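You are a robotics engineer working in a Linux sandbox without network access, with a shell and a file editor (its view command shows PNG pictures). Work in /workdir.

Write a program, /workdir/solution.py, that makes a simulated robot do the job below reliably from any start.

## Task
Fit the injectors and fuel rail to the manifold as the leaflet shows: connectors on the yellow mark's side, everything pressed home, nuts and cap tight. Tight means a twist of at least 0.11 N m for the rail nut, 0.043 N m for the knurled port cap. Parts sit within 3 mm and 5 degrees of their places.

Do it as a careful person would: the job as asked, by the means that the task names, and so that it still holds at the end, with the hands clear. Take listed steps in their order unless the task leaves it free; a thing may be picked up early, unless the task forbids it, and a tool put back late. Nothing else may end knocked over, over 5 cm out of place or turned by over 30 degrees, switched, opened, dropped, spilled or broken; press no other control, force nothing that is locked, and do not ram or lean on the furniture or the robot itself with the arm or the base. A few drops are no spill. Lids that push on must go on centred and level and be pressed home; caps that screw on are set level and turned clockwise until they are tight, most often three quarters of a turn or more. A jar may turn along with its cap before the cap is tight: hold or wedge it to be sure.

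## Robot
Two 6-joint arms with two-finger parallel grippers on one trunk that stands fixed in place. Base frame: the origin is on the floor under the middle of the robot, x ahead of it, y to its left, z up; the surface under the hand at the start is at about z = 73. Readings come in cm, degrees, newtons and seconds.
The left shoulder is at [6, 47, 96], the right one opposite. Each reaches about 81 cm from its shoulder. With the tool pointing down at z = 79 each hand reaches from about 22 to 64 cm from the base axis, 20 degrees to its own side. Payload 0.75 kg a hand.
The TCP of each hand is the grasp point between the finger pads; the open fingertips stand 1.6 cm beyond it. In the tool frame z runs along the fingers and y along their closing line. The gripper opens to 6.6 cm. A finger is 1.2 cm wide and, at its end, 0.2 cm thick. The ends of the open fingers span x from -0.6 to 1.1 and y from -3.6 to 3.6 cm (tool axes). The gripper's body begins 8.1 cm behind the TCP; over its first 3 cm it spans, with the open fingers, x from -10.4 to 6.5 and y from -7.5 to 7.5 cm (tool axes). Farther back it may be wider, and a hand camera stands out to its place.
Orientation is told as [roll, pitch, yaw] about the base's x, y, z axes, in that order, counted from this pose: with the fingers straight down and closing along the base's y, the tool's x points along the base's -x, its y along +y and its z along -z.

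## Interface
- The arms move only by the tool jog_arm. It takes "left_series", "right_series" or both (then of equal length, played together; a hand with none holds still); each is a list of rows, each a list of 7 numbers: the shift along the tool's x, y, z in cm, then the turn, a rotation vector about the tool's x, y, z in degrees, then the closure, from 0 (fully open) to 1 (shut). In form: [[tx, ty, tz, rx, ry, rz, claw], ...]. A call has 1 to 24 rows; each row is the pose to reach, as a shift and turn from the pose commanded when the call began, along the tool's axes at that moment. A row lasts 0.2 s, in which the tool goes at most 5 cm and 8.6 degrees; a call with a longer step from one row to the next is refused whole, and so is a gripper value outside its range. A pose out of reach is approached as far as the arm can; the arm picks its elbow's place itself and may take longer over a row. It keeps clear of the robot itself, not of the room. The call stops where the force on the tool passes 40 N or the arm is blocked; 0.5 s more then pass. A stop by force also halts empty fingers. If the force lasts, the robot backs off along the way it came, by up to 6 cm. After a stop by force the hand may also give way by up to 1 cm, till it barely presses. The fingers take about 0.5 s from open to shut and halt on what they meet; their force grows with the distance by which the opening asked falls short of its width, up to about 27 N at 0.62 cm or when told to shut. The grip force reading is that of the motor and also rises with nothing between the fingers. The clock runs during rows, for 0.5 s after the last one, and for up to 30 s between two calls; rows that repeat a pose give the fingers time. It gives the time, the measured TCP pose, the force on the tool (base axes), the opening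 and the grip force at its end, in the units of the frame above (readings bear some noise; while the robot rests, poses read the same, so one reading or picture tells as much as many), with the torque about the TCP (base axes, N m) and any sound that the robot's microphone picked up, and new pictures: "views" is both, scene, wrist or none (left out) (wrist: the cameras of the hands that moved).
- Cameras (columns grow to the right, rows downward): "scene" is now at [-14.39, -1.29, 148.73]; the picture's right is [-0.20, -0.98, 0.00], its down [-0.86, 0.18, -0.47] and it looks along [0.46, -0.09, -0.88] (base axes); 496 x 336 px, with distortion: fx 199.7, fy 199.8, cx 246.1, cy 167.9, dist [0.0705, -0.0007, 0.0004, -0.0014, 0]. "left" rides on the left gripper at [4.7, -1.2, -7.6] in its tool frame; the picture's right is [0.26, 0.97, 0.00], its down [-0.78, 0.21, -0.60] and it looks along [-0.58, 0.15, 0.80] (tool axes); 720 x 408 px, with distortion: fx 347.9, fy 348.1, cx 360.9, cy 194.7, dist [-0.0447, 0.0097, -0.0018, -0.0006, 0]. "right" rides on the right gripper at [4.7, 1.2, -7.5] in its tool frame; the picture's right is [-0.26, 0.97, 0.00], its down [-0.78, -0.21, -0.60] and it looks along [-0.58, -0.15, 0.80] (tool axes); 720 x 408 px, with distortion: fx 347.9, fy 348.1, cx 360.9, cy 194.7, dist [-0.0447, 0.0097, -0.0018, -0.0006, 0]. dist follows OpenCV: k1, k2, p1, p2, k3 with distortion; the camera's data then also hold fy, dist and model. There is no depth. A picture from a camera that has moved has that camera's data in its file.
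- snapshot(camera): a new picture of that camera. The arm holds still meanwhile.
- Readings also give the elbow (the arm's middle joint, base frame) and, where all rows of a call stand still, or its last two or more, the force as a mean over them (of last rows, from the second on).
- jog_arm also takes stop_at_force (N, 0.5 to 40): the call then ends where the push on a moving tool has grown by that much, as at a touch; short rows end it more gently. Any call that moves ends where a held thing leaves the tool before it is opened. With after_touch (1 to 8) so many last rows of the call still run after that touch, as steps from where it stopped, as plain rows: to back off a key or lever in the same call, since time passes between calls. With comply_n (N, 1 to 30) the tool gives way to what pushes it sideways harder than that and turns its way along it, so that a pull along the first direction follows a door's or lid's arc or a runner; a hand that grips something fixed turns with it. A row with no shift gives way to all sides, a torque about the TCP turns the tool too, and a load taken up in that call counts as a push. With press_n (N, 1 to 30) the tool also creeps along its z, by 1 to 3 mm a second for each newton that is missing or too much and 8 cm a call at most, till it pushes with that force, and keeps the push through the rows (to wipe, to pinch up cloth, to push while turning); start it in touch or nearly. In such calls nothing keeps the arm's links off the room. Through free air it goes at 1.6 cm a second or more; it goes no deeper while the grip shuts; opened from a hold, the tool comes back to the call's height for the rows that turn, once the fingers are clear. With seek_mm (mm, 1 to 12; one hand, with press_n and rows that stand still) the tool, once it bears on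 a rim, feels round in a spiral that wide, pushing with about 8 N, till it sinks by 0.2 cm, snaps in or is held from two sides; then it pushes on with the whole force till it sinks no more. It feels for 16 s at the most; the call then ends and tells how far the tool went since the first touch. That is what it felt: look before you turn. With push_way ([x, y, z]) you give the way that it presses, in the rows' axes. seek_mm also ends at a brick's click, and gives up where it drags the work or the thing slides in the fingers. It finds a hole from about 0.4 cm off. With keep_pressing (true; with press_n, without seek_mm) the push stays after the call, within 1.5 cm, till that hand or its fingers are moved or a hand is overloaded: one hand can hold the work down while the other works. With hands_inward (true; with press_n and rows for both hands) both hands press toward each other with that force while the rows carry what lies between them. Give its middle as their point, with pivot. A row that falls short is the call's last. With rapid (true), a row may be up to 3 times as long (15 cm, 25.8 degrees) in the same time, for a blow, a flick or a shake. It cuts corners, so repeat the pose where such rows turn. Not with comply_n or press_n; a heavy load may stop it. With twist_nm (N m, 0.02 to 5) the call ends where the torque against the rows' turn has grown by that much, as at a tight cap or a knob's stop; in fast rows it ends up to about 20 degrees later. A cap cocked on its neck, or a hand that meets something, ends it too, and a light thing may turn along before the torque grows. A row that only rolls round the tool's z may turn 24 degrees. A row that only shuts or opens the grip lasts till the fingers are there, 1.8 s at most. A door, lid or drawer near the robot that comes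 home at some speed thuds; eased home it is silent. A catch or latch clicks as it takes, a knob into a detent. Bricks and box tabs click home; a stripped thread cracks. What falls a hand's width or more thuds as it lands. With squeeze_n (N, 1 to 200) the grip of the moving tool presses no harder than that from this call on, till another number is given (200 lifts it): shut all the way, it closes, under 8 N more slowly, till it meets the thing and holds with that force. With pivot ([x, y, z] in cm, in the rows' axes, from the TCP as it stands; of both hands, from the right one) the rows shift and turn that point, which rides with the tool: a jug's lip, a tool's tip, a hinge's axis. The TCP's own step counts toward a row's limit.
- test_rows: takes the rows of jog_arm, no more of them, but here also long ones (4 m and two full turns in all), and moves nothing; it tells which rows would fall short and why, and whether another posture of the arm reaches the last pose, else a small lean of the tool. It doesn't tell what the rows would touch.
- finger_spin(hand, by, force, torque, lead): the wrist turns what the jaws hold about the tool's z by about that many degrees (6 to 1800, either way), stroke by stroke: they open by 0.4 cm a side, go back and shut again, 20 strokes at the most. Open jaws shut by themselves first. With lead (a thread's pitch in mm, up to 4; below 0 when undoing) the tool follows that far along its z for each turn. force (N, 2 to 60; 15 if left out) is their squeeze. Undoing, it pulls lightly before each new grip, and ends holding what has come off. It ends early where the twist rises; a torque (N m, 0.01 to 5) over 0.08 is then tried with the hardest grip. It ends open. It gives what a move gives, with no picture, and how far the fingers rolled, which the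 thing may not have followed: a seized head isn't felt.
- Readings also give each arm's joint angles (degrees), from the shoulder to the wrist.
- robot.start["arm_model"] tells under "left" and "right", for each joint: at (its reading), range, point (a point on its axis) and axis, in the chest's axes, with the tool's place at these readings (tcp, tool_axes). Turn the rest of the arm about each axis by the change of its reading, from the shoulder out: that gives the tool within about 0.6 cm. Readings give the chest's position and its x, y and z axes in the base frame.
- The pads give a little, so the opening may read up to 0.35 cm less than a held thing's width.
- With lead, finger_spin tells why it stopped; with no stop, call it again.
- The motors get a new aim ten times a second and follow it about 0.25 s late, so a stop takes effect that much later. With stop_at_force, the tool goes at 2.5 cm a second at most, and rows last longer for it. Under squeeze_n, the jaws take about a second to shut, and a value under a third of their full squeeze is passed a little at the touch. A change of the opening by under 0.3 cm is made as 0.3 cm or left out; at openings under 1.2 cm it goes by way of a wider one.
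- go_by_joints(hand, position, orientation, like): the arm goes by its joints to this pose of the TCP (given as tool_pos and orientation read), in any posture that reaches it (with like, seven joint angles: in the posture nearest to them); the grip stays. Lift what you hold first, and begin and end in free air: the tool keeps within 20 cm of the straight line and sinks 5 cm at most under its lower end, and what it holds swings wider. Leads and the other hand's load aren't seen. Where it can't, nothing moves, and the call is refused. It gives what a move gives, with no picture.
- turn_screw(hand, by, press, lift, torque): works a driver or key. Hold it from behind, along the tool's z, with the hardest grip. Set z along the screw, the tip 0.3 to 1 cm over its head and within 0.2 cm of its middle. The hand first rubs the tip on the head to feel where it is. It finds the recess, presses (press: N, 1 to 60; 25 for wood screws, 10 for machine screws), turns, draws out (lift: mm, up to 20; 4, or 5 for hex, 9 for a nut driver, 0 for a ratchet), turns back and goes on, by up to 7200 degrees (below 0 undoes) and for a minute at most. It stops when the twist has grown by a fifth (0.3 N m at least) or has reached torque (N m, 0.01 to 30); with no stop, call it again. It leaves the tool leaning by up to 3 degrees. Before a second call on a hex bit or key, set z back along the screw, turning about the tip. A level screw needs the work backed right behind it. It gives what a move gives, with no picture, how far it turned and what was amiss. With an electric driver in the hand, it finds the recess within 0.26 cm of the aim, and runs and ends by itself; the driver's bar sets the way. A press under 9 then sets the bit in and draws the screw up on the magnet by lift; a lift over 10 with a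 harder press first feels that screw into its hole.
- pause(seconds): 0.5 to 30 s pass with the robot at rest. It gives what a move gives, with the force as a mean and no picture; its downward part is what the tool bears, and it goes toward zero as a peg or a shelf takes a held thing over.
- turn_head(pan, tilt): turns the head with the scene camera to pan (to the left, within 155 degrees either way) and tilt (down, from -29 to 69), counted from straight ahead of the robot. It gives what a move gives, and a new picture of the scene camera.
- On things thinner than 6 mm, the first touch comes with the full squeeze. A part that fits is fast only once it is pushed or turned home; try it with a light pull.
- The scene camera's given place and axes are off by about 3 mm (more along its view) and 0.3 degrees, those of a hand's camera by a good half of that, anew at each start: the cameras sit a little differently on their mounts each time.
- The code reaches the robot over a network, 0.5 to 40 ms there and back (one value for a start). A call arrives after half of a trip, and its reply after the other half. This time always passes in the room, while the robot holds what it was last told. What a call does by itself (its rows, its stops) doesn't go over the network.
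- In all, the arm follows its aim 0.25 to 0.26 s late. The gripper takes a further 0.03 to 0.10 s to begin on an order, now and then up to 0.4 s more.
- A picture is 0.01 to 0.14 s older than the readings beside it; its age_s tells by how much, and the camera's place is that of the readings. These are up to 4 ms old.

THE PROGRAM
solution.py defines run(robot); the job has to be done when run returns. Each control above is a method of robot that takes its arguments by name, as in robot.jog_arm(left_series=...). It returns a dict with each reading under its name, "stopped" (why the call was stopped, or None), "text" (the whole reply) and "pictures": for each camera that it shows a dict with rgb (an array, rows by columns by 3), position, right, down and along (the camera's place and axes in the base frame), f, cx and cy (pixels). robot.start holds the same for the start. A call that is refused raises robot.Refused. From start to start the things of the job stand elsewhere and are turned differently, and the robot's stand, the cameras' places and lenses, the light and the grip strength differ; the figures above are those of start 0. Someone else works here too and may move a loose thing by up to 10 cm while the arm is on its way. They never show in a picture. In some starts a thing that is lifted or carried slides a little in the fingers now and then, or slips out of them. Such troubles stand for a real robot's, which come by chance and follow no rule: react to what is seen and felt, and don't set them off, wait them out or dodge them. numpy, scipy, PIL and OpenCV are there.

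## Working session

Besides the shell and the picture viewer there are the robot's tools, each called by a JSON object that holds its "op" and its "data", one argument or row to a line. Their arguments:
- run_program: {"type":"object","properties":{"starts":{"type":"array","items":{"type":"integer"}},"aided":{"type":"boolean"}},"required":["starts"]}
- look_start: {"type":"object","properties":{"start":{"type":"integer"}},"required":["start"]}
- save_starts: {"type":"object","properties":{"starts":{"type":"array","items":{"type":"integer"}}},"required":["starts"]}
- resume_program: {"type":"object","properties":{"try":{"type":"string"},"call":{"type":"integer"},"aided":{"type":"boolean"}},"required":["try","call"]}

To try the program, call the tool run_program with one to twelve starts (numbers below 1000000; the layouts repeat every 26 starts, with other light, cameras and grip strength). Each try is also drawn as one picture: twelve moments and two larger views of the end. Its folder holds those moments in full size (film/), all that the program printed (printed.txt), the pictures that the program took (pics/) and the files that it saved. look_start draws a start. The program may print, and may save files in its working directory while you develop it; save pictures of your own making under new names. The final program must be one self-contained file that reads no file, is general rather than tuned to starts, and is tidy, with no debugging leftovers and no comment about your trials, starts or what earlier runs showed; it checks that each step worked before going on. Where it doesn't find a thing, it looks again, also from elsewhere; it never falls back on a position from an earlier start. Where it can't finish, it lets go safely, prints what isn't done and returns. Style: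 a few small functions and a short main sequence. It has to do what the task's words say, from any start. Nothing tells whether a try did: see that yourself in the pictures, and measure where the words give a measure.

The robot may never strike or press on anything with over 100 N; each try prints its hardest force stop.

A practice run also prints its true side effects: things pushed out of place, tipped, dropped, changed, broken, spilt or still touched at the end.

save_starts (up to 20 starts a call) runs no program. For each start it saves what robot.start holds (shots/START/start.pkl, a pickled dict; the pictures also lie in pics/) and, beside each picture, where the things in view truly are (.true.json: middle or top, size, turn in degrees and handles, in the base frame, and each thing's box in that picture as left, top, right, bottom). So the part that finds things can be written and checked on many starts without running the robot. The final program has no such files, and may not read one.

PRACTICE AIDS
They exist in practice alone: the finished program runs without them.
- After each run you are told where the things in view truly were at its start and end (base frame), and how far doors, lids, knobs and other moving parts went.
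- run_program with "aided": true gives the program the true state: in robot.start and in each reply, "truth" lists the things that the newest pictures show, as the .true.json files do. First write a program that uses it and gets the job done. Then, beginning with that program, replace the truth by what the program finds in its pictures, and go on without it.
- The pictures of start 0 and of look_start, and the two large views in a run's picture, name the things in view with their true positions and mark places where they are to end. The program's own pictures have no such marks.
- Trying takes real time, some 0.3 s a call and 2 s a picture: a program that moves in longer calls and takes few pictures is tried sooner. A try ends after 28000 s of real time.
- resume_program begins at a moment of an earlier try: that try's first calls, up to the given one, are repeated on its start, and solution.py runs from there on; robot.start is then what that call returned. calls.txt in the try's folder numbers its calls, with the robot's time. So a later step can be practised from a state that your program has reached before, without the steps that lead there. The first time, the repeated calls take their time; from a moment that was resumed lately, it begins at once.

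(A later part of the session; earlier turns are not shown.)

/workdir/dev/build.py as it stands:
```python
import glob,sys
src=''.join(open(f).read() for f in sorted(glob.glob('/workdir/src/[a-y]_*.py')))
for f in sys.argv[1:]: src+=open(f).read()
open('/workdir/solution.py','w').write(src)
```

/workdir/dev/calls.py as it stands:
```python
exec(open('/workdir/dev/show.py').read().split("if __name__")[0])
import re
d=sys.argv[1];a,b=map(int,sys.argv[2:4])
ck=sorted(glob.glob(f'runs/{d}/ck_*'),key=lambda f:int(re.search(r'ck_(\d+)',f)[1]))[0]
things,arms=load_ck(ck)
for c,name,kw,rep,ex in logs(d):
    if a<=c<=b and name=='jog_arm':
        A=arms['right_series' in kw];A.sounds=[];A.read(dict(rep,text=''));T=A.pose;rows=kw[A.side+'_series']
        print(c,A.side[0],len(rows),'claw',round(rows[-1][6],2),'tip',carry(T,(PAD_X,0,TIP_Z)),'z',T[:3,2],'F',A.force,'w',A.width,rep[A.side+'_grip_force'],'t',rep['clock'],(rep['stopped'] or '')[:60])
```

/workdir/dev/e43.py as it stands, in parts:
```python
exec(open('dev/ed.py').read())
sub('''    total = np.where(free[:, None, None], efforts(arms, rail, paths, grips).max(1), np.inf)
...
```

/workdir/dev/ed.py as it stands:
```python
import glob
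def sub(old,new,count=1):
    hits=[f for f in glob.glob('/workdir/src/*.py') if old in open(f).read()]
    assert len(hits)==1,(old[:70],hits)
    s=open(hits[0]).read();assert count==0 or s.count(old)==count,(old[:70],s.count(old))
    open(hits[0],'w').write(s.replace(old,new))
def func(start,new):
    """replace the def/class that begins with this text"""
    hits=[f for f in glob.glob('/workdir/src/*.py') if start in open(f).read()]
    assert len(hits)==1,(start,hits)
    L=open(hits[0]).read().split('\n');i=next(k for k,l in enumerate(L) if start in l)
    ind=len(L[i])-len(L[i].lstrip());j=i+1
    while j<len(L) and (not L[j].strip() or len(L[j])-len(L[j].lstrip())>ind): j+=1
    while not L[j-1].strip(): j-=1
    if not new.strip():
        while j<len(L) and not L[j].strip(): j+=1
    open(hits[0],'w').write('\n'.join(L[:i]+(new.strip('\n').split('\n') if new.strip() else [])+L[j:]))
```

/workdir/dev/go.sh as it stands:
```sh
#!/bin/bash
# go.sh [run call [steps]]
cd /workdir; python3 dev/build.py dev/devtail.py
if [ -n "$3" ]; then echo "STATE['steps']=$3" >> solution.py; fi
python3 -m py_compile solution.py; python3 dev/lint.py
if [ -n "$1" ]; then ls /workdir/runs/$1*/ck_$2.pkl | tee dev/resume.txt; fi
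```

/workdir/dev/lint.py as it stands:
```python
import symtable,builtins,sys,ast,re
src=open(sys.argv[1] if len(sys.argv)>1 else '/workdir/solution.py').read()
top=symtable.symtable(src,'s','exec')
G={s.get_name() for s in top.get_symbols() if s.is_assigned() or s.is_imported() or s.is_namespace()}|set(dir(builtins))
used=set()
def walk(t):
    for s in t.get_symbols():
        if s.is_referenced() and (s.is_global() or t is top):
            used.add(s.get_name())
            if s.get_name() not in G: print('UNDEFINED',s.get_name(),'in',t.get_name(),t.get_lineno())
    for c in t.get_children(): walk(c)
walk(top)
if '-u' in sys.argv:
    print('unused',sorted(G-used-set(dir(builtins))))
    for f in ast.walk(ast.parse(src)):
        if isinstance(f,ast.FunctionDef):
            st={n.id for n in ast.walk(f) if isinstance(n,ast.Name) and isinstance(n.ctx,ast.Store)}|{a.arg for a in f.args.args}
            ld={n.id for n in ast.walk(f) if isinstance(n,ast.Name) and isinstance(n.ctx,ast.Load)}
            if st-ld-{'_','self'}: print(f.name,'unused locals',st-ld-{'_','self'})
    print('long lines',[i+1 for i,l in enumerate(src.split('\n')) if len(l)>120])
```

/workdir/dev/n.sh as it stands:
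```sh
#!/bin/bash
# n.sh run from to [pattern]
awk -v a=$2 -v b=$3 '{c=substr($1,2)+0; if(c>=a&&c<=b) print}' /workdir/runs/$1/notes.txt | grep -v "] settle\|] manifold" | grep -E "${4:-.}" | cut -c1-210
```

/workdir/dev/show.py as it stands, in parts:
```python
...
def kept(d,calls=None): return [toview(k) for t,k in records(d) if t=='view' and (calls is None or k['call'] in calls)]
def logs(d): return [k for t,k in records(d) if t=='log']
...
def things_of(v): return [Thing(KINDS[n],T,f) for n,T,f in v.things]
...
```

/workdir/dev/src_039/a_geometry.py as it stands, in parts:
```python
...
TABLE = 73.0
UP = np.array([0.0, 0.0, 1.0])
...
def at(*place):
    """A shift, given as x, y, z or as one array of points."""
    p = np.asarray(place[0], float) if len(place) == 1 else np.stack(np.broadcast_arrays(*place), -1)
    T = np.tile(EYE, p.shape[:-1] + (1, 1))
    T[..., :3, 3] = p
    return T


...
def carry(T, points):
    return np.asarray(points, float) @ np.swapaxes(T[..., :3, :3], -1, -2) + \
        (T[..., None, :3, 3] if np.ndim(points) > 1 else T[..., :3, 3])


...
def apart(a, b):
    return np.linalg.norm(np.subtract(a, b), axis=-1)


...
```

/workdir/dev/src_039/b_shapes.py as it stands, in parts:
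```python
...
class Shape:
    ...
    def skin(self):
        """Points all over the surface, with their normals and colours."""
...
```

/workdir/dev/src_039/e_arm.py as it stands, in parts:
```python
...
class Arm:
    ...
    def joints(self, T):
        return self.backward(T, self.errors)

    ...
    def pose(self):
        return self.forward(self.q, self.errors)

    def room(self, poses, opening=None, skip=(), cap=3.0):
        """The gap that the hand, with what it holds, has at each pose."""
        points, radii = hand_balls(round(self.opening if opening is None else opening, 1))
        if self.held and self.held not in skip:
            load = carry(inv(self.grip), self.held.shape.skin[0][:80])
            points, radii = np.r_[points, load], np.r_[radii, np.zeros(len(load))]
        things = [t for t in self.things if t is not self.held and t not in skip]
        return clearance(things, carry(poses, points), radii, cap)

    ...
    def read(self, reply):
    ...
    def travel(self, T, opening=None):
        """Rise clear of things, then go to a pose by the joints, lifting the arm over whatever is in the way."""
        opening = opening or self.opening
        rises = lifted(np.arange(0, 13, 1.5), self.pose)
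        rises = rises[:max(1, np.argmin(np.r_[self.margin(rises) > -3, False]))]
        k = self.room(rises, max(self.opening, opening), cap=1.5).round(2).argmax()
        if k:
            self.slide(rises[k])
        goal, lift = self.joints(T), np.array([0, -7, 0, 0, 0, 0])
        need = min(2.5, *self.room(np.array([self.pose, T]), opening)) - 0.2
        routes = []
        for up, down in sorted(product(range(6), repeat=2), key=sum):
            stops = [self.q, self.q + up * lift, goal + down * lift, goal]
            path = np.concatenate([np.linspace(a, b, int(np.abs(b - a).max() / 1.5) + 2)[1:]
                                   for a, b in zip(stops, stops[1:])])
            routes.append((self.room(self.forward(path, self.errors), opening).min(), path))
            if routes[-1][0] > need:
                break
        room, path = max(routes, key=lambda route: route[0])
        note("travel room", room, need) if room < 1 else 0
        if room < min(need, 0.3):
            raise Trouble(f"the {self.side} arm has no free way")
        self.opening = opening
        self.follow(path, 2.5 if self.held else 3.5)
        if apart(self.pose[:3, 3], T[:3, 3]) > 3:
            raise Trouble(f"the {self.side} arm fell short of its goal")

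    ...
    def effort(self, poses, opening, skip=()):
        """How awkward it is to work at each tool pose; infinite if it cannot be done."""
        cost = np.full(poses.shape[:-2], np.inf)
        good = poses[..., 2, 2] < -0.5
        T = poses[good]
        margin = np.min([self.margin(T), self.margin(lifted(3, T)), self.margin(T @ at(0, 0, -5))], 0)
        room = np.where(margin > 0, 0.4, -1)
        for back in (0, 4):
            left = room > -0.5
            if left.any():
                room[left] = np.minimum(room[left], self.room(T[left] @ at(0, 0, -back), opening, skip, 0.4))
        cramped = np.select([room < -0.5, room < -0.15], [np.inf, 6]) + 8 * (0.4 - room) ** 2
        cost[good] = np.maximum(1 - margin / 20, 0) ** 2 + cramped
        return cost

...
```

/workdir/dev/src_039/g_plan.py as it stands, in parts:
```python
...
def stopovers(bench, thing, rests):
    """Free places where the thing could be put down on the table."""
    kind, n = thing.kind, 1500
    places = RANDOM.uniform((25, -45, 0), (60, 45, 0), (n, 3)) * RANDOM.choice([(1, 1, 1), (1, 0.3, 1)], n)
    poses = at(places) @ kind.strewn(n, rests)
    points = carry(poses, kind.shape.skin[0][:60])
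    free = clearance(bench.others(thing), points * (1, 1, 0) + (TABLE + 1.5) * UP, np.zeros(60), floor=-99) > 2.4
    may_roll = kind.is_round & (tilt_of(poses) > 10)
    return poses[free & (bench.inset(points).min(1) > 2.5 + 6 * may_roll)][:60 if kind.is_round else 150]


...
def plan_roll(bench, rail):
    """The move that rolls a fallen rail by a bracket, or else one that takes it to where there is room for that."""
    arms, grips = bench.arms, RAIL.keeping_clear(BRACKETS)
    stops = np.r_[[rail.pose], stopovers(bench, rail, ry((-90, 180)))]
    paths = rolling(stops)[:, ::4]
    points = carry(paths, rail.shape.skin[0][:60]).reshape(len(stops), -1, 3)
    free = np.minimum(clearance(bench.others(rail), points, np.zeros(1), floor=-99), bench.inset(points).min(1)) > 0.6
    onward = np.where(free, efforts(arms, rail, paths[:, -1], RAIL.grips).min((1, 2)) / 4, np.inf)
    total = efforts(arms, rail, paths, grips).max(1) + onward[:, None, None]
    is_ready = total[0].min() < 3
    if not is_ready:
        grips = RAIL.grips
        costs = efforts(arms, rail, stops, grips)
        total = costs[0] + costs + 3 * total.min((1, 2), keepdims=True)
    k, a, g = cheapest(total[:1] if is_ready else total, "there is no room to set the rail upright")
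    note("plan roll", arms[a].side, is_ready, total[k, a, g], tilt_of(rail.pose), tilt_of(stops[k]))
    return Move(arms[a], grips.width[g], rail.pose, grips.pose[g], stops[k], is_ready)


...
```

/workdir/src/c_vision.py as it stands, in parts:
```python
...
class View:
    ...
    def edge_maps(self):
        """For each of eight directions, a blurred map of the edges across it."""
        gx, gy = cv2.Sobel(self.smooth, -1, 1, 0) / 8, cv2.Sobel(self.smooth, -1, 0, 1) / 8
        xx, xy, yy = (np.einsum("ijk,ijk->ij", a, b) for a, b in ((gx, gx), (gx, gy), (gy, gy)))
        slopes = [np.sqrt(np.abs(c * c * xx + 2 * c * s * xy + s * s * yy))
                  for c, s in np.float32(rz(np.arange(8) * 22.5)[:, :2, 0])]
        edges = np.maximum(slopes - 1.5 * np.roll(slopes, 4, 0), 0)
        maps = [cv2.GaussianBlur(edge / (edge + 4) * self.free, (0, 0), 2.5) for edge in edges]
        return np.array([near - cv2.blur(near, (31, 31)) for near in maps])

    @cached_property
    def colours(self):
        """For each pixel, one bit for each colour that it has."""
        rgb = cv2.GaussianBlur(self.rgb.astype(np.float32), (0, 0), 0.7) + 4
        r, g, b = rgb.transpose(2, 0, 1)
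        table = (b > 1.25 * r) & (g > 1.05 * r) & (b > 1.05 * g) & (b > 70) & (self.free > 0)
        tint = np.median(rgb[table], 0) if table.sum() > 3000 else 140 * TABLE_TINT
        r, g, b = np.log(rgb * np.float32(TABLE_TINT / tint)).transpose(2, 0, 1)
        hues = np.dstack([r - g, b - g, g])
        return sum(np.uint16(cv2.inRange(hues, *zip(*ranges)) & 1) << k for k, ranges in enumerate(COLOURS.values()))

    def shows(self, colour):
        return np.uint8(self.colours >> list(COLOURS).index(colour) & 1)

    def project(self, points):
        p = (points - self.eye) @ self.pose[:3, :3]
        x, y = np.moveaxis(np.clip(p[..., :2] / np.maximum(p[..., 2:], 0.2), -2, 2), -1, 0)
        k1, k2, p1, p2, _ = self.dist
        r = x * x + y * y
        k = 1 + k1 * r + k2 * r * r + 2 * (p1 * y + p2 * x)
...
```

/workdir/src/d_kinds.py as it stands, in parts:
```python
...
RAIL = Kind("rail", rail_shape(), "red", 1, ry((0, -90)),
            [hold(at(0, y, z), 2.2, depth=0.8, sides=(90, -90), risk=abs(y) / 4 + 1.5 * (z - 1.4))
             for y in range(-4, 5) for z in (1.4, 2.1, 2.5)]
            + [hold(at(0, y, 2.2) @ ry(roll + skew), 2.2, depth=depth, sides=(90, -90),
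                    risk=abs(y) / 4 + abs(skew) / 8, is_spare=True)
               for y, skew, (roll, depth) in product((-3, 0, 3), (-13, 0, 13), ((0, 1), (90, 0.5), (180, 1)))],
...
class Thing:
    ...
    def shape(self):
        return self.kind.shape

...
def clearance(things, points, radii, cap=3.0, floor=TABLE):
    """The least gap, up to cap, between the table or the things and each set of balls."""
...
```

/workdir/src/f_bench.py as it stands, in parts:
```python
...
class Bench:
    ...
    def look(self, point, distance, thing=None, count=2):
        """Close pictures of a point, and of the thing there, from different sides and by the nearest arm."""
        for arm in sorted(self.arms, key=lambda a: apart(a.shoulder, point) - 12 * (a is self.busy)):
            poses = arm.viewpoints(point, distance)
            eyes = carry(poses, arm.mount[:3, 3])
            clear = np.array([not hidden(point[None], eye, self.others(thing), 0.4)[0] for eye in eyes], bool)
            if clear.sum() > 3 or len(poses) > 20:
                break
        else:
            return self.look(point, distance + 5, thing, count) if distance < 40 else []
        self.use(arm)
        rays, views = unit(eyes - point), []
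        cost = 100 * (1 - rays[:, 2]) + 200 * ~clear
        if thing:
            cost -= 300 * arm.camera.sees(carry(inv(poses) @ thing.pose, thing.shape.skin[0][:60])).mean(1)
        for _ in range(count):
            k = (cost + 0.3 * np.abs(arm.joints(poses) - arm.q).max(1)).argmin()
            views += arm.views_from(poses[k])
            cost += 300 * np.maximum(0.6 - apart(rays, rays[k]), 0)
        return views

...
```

```bash
cd /workdir; dev/n.sh 039_start56 985 1040 | grep -v "manifold\|CHECKP\|\] settle" | cut -c1-150; python3 dev/calls.py 039_start56 1010 1024 | cut -c1-130;  dev/n.sh 039_start75 905 935 | grep -v "manifold\|CHECKP\|\] settle" | cut -c1-150; python3 dev/calls.py 039_start75 917 925 | cut -c1-130
```

```text
[985] check seat spacer True 2 0.9 0.7 [ 0.02 -0.07  0.13] 1 128.12 | true [45.7, -13.0] z [82.0, 84.5] tilt 0 yaw -70 mine-true [0.4 0.4 0.1]
[985] DONE spacer | true [45.7, -13.0] z [82.0, 84.5] tilt 0 yaw -70 mine-true [ 0.4  0.4 -0.1]
[991] inspect rail [0.59] [33.3   5.99 72.88] 0.32 | true [30.4, 5.1] z [73.0, 77.7] tilt 0 yaw 75 mine-true [ 1.7  0.2 -0.1]
[991] plan rail left direct cost 0.66 0.53 pitch 15.0 top True hold w2.20s0.0
[995] hover 0.74 0.81 [0.16 0.01 0.14] [-0.27 -1.06 -0.09]
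[998] hover 0.73 0.81 [ 0.03 -0.01  0.01] [-0.17 -0.61  0.01]
[1002] shut 2.15 25.2 [ 0.05 -0.02 -0.09] [ 0.14  0.12 -0.14]
[1005] in hand 0.88 [0.   0.08 0.  ] [ 1.43 -0.38 -0.2 ]
[1005]    in hand 2 | true [30.2, 5.4] z [75.5, 80.5] tilt 1 yaw 75 mine-true [ 1.8  0.2 -0. ]
[1009] in hand 0.84 [ 0.05 -0.04  0.  ] [-0.92  0.63  0.22]
[1009]    in hand 0 | true [43.4, -4.2] z [86.3, 91.3] tilt 2 yaw -90 mine-true [ 0.4  0.6 -0.2]
[1013] in hand 0.83 [-0.04 -0.03  0.04] [-0.53  0.19  0.01]
[1013]    in hand 0 | true [43.6, -4.1] z [84.0, 89.3] tilt 2 yaw -90 mine-true [ 0.4  0.5 -0.1]
[1015]    ! jog_arm stopped in row 3 (left hand): the force on the tool passed its limit at 40 N (the readings are from after the stop); 
[1018] UNSETTLED [0.24 0.11 0.48 0.45 0.41]
[1021] in hand 0.77 [ 0.02 -0.01 -0.04] [-1.71  0.7   0.06]
[1021]    in hand 2 | true [43.6, -4.0] z [82.5, 87.6] tilt 3 yaw -90 mine-true [ 0.4  0.5 -0.2]
[1021] lowered [0.03 0.12 0.73] [ 3.7 -4.7  3.1]
[1024] push 2.0 [ 6. 13.] [0.16 0.2 ] [0.04 0.02] [ 12.9 -18.6  15.2]
[1031] before press | true [43.6, -4.0] z [81.8, 86.5] tilt 0 yaw -90 mine-true [ 0.5  0.3 -0. ]
[1040] push 4.3 [ 4. 16. 15. 23. 26.] [0.36 0.38 0.37 0.37 0.37] [0.03 0.02] [-1.6  1.6 30.7]
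1010 l 2 claw 1.0 tip [41.83 -4.92 85.45] z [ 0.01 -0.26 -0.97] F [ 3.2 -3.4  3.2] w 2.15 25.3 t 1514.1 
1011 l 4 claw 1.0 tip [41.93 -4.69 84.96] z [ 0.   -0.25 -0.97] F [-1.7  2.7  1. ] w 2.15 24.4 t 1515.4 
1014 l 4 claw 1.0 tip [42.13 -4.85 84.71] z [-0.   -0.25 -0.97] F [ 2.  -3.5  3.2] w 2.15 24.7 t 1518.1 
1015 l 4 claw 1.0 tip [41.86 -4.71 84.7 ] z [ 0.   -0.25 -0.97] F [-0.4  1.4  1.8] w 2.15 25.5 t 1519.4 stopped in row 3 (left han
1016 l 4 claw 1.0 tip [41.65 -4.43 84.27] z [-0.01 -0.25 -0.97] F [-12.6  17.5   1.3] w 2.15 25.1 t 1520.7 
1017 l 4 claw 1.0 tip [41.81 -4.39 84.24] z [-0.01 -0.25 -0.97] F [-7.8  9.8  2.5] w 2.18 25.0 t 1522.0 
1018 l 4 claw 1.0 tip [41.74 -4.45 84.27] z [-0.01 -0.24 -0.97] F [-7.8  9.7  0.8] w 2.15 25.3 t 1523.3 
1019 l 6 claw 1.0 tip [41.99 -4.63 83.32] z [-0.01 -0.25 -0.97] F [ 3.3 -5.6  3.4] w 2.15 25.1 t 1525.0 
1022 l 5 claw 1.0 tip [41.91 -4.68 82.68] z [-0.02 -0.24 -0.97] F [-13.5  18.3  -0.2] w 2.15 24.8 t 1527.9 
1023 l 3 claw 1.0 tip [41.95 -4.66 82.52] z [-0.01 -0.25 -0.97] F [ 4.4 -5.3  7.6] w 2.15 25.2 t 1529.0 
1024 l 3 claw 1.0 tip [41.95 -4.67 82.48] z [-0.01 -0.25 -0.97] F [ 12.9 -18.6  15.2] w 2.15 24.6 t 1530.1 
[908] inspect rail [0.6] [38.09  3.24 72.89] 0.26 | true [40.4, 3.3] z [73.0, 77.7] tilt 0 yaw -96 mine-true [-0.5  0.8 -0.1]
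[908] plan rail right direct cost 0.19 0.51 pitch 15.0 top True hold w2.20s0.0
[912] hover 0.74 0.89 [-0.13 -0.01  0.07] [ 0.38  1.39 -0.11]
[915] hover 0.75 0.83 [-0.04 -0.03 -0.02] [-0.05  0.6   0.01]
[918] shut 2.14 33.5 [-0.04 -0.05  0.  ] [ 0.02 -0.08  0.09]
[921] in hand 0.93 [ 0.08 -0.09 -0.04] [-1.37  0.25  0.01]
[921]    in hand 4 | true [40.1, 3.0] z [75.1, 80.3] tilt 1 yaw -96 mine-true [-0.6  0.8 -0.2]
[923]    ! jog_arm stopped in row 4 (right hand): the force on the tool passed its limit at 40 N (the readings are from after the stop); 
[923] TROUBLE the right arm was stopped: stopped in row 4 (right hand): the force on the tool passed its limit at 40 N (the readings are from after th
[926] SLID 0.89 [0.39 0.1  0.04] [ -0.24 -10.4   -0.78]
[926]    in hand 11 | true [36.0, 1.8] z [72.1, 83.1] tilt 11 yaw -96 mine-true [-0.6  0.4  0.4]
917 r 4 claw 0.52 tip [37.92  3.36 73.55] z [-0.01  0.26 -0.96] F [-10.4 -15.3   4.2] w 3.17 0.0 t 1362.8 
918 r 4 claw 1.0 tip [37.91  3.36 73.55] z [-0.01  0.26 -0.96] F [ -6.9 -10.5   4.7] w 2.14 33.5 t 1364.3 
919 r 4 claw 1.0 tip [37.63  3.12 75.86] z [-0.03  0.25 -0.97] F [  0.7   0.2 -10.2] w 2.14 32.7 t 1365.7 
922 r 2 claw 1.0 tip [37.76  3.26 77.17] z [-0.03  0.24 -0.97] F [ 1.7  1.8 -9.8] w 2.14 33.2 t 1368.1 
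923 r 7 claw 1.0 tip [38.16  3.89 80.47] z [-0.    0.28 -0.96] F [0.3 0.8 0.2] w 2.14 32.8 t 1369.5 stopped in row 4 (right hand):
924 r 3 claw 1.0 tip [33.75  1.77 76.17] z [ 0.04  0.25 -0.97] F [11.3 16.1 -7.7] w 2.16 32.5 t 1370.6 
```

```bash
cd /workdir; cat > dev/t105.py <<'EOF'
exec(open('/workdir/dev/show.py').read().split("if __name")[0])
L=logs(sys.argv[1])
st=pickle.load(open('shots/55/start.pkl','rb'))
am=st['arm_model']['left'];print([j['range'] for j in (am['joints'] if isinstance(am,dict) and 'joints' in am else [v for v in am.values() if isinstance(v,dict)])] or am.get('range'))
for n,nm,kw,rep,extra in L:
    if int(sys.argv[2])<=n<=int(sys.argv[3]) and nm=='jog_arm':
        side='left' if 'left_series' in kw else 'right'
        A=Arm.__new__(Arm);A.side=side;A.sign=1 if side=='left' else -1;A.shoulder=np.array([6,47*A.sign,96.]);A.sounds=[]
        A.read(dict(rep,text=''));print(n,A.q.round(1),rep[side+'_joint angles'],np.round(kw[side+'_series'][-1][:6],1),[e[:150] for e in extra])
EOF
python3 dev/t105.py 039_start53 962 981; grep -n "^97[0-9] " runs/039_start53/calls.txt | head -3
```

```text
[[-175.0, 175.0], [-104.0, 70.0], [0.0, 0.0], [2.0, 178.0], [-175.0, 175.0], [-105.0, 126.0], [-175.0, 175.0]]
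962 [ -58.8   66.9   37.6    3.8   80.1 -153.7] [58.8, 67.0, 0.0, 37.5, -3.7, 80.1, 153.7] [ 0. -0. -0.  0.  0. -0.] []
963 [ -58.7   64.5   37.9    3.6   83.2 -153.5] [58.8, 64.4, 0.0, 38.0, -3.7, 83.1, 153.5] [-0.1 -0.2 -4.7  0.6  1.3  0.1] []
966 [-53.7  51.4  32.7  -0.7  84.9 -68. ] [53.7, 51.5, 0.0, 32.5, 0.8, 85.1, 67.9] [ -0.1  -5.4 -14.1  13.    9.5  79.2] []
967 [-47.3  62.2  21.5  -6.3  89.6  39.5] [47.3, 62.2, 0.0, 21.4, 6.3, 89.6, -39.6] [ -4.4   2.4   5.    3.9   5.  100.8] []
970 [-47.5  63.7  22.5  -5.7  86.7  39.4] [47.5, 63.9, 0.0, 22.2, 5.7, 86.8, -39.5] [-0.1  0.1  2.2 -0.8  0.2 -0. ] []
971 [-47.5  63.5  22.9  -5.6  87.   39.6] [47.5, 63.6, 0.0, 22.7, 5.6, 87.0, -39.6] [-0.1  0.2 -1.5 -0.6 -0.6  0.2] []
972 [-47.5  67.   14.1  -5.6  91.4  39.5] [47.5, 66.9, 0.0, 14.3, 5.6, 91.3, -39.5] [-0.3  0.1 -0.3 -0.   0.  -0. ] []
973 [-47.9  66.5  16.1  -5.5  89.7  40. ] [47.9, 67.0, 0.0, 15.1, 5.4, 90.3, -40.0] [ 0.1 -0.1  0.3 -0.   0.  -0. ] []
974 [-47.4  65.4  20.3  -5.6  88.   39.8] [47.4, 65.1, 0.0, 20.8, 5.6, 87.8, -39.8] [ 0.2  0.   0.  -0.   0.  -0. ] []
975 [-47.6  66.5  15.5  -5.6  90.7  39. ] [47.6, 66.7, 0.0, 15.0, 5.6, 91.0, -39.1] [-0.1  0.  -0.3 -0.   0.  -0. ] []
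978 [-47.3  64.9  23.   -5.9  86.6  38.8] [47.3, 65.0, 0.0, 22.8, 5.9, 86.7, -38.8] [ 14.3 -10.    7.8   0.7   2.5 -12.4] ['stopped in row 3 (left hand): the force on the tool passed its limit at 53 N (the readings are from after the stop); the commanded pose is now the mea']
979 [-58.1  51.5  50.5   0.4  72.7 -52.6] [58.1, 51.7, 0.0, 50.2, -0.3, 72.9, 52.5] [  0.5  -4.6  -0.6  -7.2  -1.8 -95.7] []
980 [-59.9  50.6  51.6   0.7  71.9 -54.2] [59.9, 50.6, 0.0, 51.7, -0.7, 72.0, 54.2] [  5.5   5.8   7.6  -8.1  -6.6 -70.7] ['stopped in row 3 (left hand): the arm was blocked; the commanded pose is now the measured one']
981 [-60.4  50.5  45.9   0.4  79.1 -53. ] [60.4, 50.5, 0.0, 45.8, -0.3, 79.2, 53.0] [-0.4 -0.6 -5.6  0.9 -0.6  0.2] []
970:970 1383.1 s jog_arm
971:971 1384.6 s jog_arm
972:972 1386.0 s jog_arm
```

```bash
cd /workdir; cat > dev/t106.py <<'EOF'
exec(open('/workdir/dev/show.py').read().split("if __name")[0])
v=kept('039_start75',[921])[0];things=things_of(v)
rail=[t for t in things if t.kind is RAIL][0];others=[t for t in things if t is not rail]
print(rail.pose[:3,3],things[1].pose[:3,3])
for dx,dz in ((0,0),(0.1,1.3),(0.2,2.5),(0.4,3.5),(0.5,4.6),(0.7,6),(1,8)):
    T=at(dx,0,dz)@rail.pose
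    print(dz,[clearance(others,carry(T,p)[None],np.zeros(len(p)),floor=0).round(2) for p in (rail.shape.skin[0][:80],rail.shape.skin[0],rail.shape.corners)])
EOF
python3 dev/t106.py; python3 dev/t105.py 039_start75 919 924; python3 dev/show.py 039_start75 908 921 full
```

```text
[37.58  2.94 75.25] [46.42  0.65 72.98]
0 [array([2.06]), array([1.3]), array([1.19])]
1.3 [array([1.51]), array([1.09]), array([0.82])]
2.5 [array([0.63]), array([0.19]), array([0.17])]
3.5 [array([0.54]), array([0.15]), array([0.17])]
4.6 [array([1.17]), array([0.93]), array([0.99])]
6 [array([2.42]), array([1.75]), array([1.62])]
8 [array([3.]), array([2.96]), array([2.87])]
[[-175.0, 175.0], [-104.0, 70.0], [0.0, 0.0], [2.0, 178.0], [-175.0, 175.0], [-105.0, 126.0], [-175.0, 175.0]]
919 [ 53.8  53.6  60.5   9.4  57.9 144.7] [53.8, 53.6, 0.0, 60.5, 9.4, 57.9, 144.7] [ 1.1  0.1 -4.5 -0.8  0.6  0.2] []
922 [ 53.8  53.1  58.7   9.   60.6 145.2] [53.8, 53.0, 0.0, 58.9, 9.0, 60.4, 145.2] [ 0.4  0.  -1.5 -0.  -0.1  0.1] []
923 [ 53.9  49.7  59.    8.7  60.8 145.3] [53.9, 49.7, 0.0, 59.0, 8.8, 60.8, 145.2] [-0.2  8.7 -8.4 -2.  -1.1 -5.3] ['stopped in row 4 (right hand): the force on the tool passed its limit at 40 N (the readings are from after the stop); the commanded pose is now the me']
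924 [ 57.6  45.   76.9   5.9  47.1 148.3] [57.6, 45.1, 0.0, 76.9, 5.9, 47.0, 148.2] [-2.8 -4.4  2.5 -2.9 -0.5 -1.9] []
```

View /workdir/v/o.jpg

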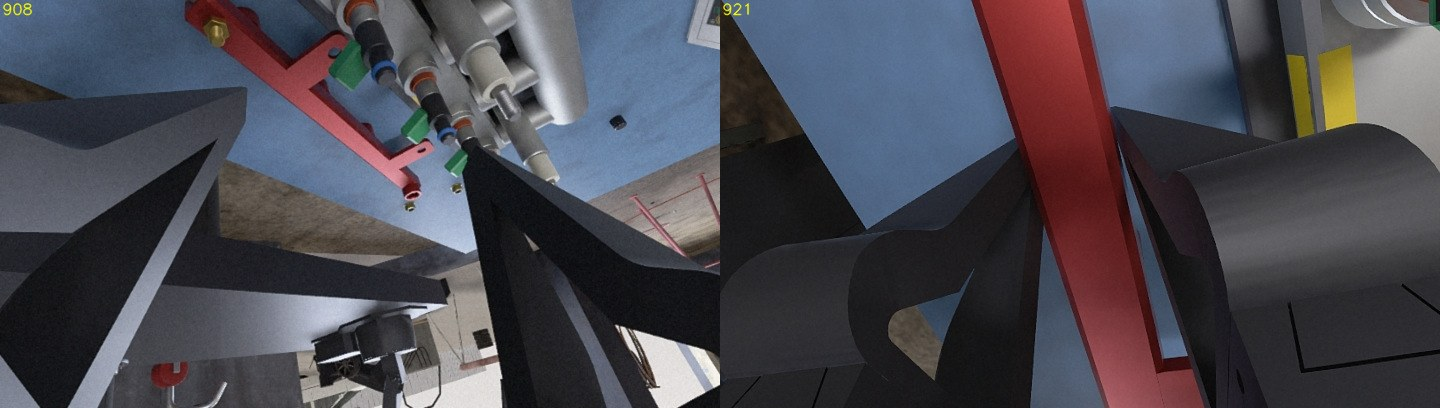

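```bash
cd /workdir; cat > /tmp/e.py <<'EOF'
exec(open('dev/ed.py').read())
sub('''        edges = np.maximum(slopes - 1.5 * np.roll(slopes, 4, 0), 0)
        maps = [cv2.GaussianBlur(edge / (edge + 4) * self.free, (0, 0), 2.5) for edge in edges]
''','''        edges = (np.maximum(slopes[k] - 1.5 * slopes[k - 4], 0) for k in range(8))
        maps = (cv2.GaussianBlur(edge / (edge + 4) * self.free, (0, 0), 2.5) for edge in edges)
''')
EOF
python3 /tmp/e.py; python3 dev/replay.py 039_start55 200; cat > /tmp/e.py <<'EOF'
exec(open('dev/ed.py').read())
sub('''    @cached_property
    def hulls(self):''','''    @cached_property
    def probes(self):
        """Some points of the surface, as far apart as can be, that stand for the shape among obstacles."""
        points, gaps = self.skin[0], np.inf
        chosen = [points[0]]
        while len(chosen) < 80:
            gaps = np.minimum(gaps, apart(points, chosen[-1]))
            chosen.append(points[gaps.argmax()])
        return np.array(chosen)

    @cached_property
    def hulls(self):''')
sub("self.held.shape.skin[0][:80]","self.held.shape.probes")
sub("points = carry(poses, kind.shape.skin[0][:60])","points = carry(poses, kind.shape.probes)")
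sub("(TABLE + 1.5) * UP, np.zeros(60), floor","(TABLE + 1.5) * UP, np.zeros(1), floor")
sub("rail.shape.skin[0][:60]","rail.shape.probes")
sub("thing.shape.skin[0][:60]","thing.shape.probes")
sub('''        goal, lift = self.joints(T), np.array([0, -7, 0, 0, 0, 0])
        need = min(2.5, *self.room(np.array([self.pose, T]), opening)) - 0.2
        routes = []
        for up, down in sorted(product(range(6), repeat=2), key=sum):
''','''        goal, routes = self.joints(T), []
        need = min(2.5, *self.room(np.array([self.pose, T]), opening)) - 0.2
        for bend, up, down in sorted(product((0, 1), range(6), range(6)), key=sum):
            lift = 7 * np.array([0, -1, bend, 0, 0, 0])
''')
sub('''        cost[good] = np.maximum(1 - margin / 20, 0) ** 2 + cramped
''','''        strain = np.clip(1 - margin / 20, 0, 1)
        cost[good] = strain ** 2 + 2 * strain ** 8 + cramped
''')
EOF
python3 /tmp/e.py; grep -n "skin\[0\]" src/*; for s in 53 57 61; do ls runs/039_start$s/ck_* | sed 's/.*ck_//; s/.pkl//' | sort -n | head -1; done
```

```text
end 201 jog_arm jog_arm
[('', 260), ('travel', 260), ('find/spots', 260), ('find/locate', 260), ('is_cramped', 260), ('is_cramped/efforts', 260), ('inspect/look', 260), ('inspect/look/travel', 260), ('inspect/locate', 260), ('plan/efforts', 260), ('sense_grip', 260), ('press_top', 231), ('press_top/travel', 231), ('scan', 220), ('scan/travel', 208), ('sight', 190), ('overview', 78), ('overview/travel', 65)] 231 64.932945887
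src/b_shapes.py:108:        points, gaps = self.skin[0], np.inf
src/d_kinds.py:219:        gaps = clearance(things, carry(T, [kind.shape.middle, *kind.shape.skin[0][:60]])[:, None], np.zeros(1))
148
124
129
```

```bash
cd /workdir; cat > dev/firstck.py <<'EOF'
import glob,re
best={}
for d in sorted(glob.glob('/workdir/runs/0[3-9]*_start*')):
    c=sorted(glob.glob(d+'/ck_*.pkl'),key=lambda f:int(re.findall(r'ck_(\d+)',f)[0]))
    if c and int(re.findall(r'ck_(\d+)',c[0])[0])<200: best[int(d.split('start')[1])%26]=c[0]
print(' '.join(best[k][9:] for k in sorted(best)))
EOF
L=($(python3 dev/firstck.py)); echo ${#L[@]}; (python3 dev/t26.py ${L[@]:0:13} > /tmp/p1.txt 2>&1 &  python3 dev/t26.py ${L[@]:13} > /tmp/p2.txt 2>&1; wait); cat /tmp/p1.txt /tmp/p2.txt | grep -E "==|FAIL|NOSTROKE|MISSING|Error|<room" | sed 's/ |//g' | awk '/^==/{h=$0;next}{if(h)print h;h="";print}' | grep -oE "^==.*|^[a-z]+|FAIL[^|]*\]|NOSTROKE|MISSING|<room[^>]*>" | tr '\n' ' ' | sed 's/==/\n/g; s/room //g; s/margin /m/g; s/lean /l/g'
```

```text
26

 runs/036_start52/ck_151.pkl [46.96 -4.77] injector <-0.07 m11 l33> <0.15 m5 l17> 
 runs/039_start53/ck_148.pkl [46.7 -0.1] injector <0.13 m1 l29> nut MISSING 
 runs/038_start28/ck_135.pkl [47.58 -5.23] early <-0.14 m1 l35> injector <-0.07 m20 l41> 
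 runs/039_start56/ck_139.pkl [42.   -4.52] seal <0.30 m3 l38> injector <-0.14 m6 l40> <-0.13 m5 l40> 
 runs/039_start57/ck_124.pkl [56.91 -0.41] spacer <0.92 m5 l52> regulator <0.41 m4 l31> 
 runs/038_start32/ck_140.pkl [41.71 -9.23] injector <-0.11 m8 l33> <0.02 m3 l40> 
 runs/038_start33/ck_141.pkl [41.93 -9.98] injector <-0.12 m16 l34> regulator <0.42 m4 l49> 
 runs/034_start8/ck_135.pkl [ 42.22 -24.93] seal <0.37 m6 l29> injector <-0.06 m2 l40> <0.31 m6 l23> <0.24 m4 l36> <-0.10 m12 l40> 
 runs/039_start61/ck_129.pkl [ 56.43 -10.81] seal <0.32 m5 l37> injector <-0.06 m4 l38> <-0.10 m8 l40> <0.19 m5 l23> 
 runs/034_start10/ck_152.pkl [47.51 -5.49] injector <-0.08 m5 l40> cap <0.48 m4 l38> 
 runs/034_start11/ck_157.pkl [ 41.75 -14.94] injector <0.15 m4 l32> <-0.08 m6 l33> regulator <1.12 m2 l47> 
 runs/038_start38/ck_135.pkl [ 42.03 -24.97] seal <0.31 m6 l37> 
 runs/038_start39/ck_130.pkl [ 41.41 -24.95] seal <0.12 m4 l30> injector <0.26 m2 l47> <-0.14 m7 l42> 
 runs/039_start66/ck_152.pkl [42.55  5.19] nut <0.26 m4 l23> 
 runs/038_start41/ck_120.pkl [56.64  0.31] regulator <0.14 m4 l27> 
 runs/032_start18/ck_140.pkl [47.6  -0.09] early FAIL'] injector <-0.08 m18 l41> cap FAIL[61. -4. 74.][0. 0. 1.] 
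 runs/034_start20/ck_141.pkl [ 42.   -14.64] injector <0.12 m3 l45> 
 runs/038_start47/ck_151.pkl [ 46.9  -10.13] early <0.05 m2 l29> rail <0.22 m5 l7> 
 runs/039_start75/ck_147.pkl [46.42  0.65] seal <0.25 m3 l52> injector <-0.09 m11 l40> 
 runs/038_start50/ck_126.pkl [ 40.31 -24.39] injector <0.23 m4 l34> 
```

```bash
cd /workdir; dev/go.sh; cp -r src dev/src_040
```

```text
(no output)
```

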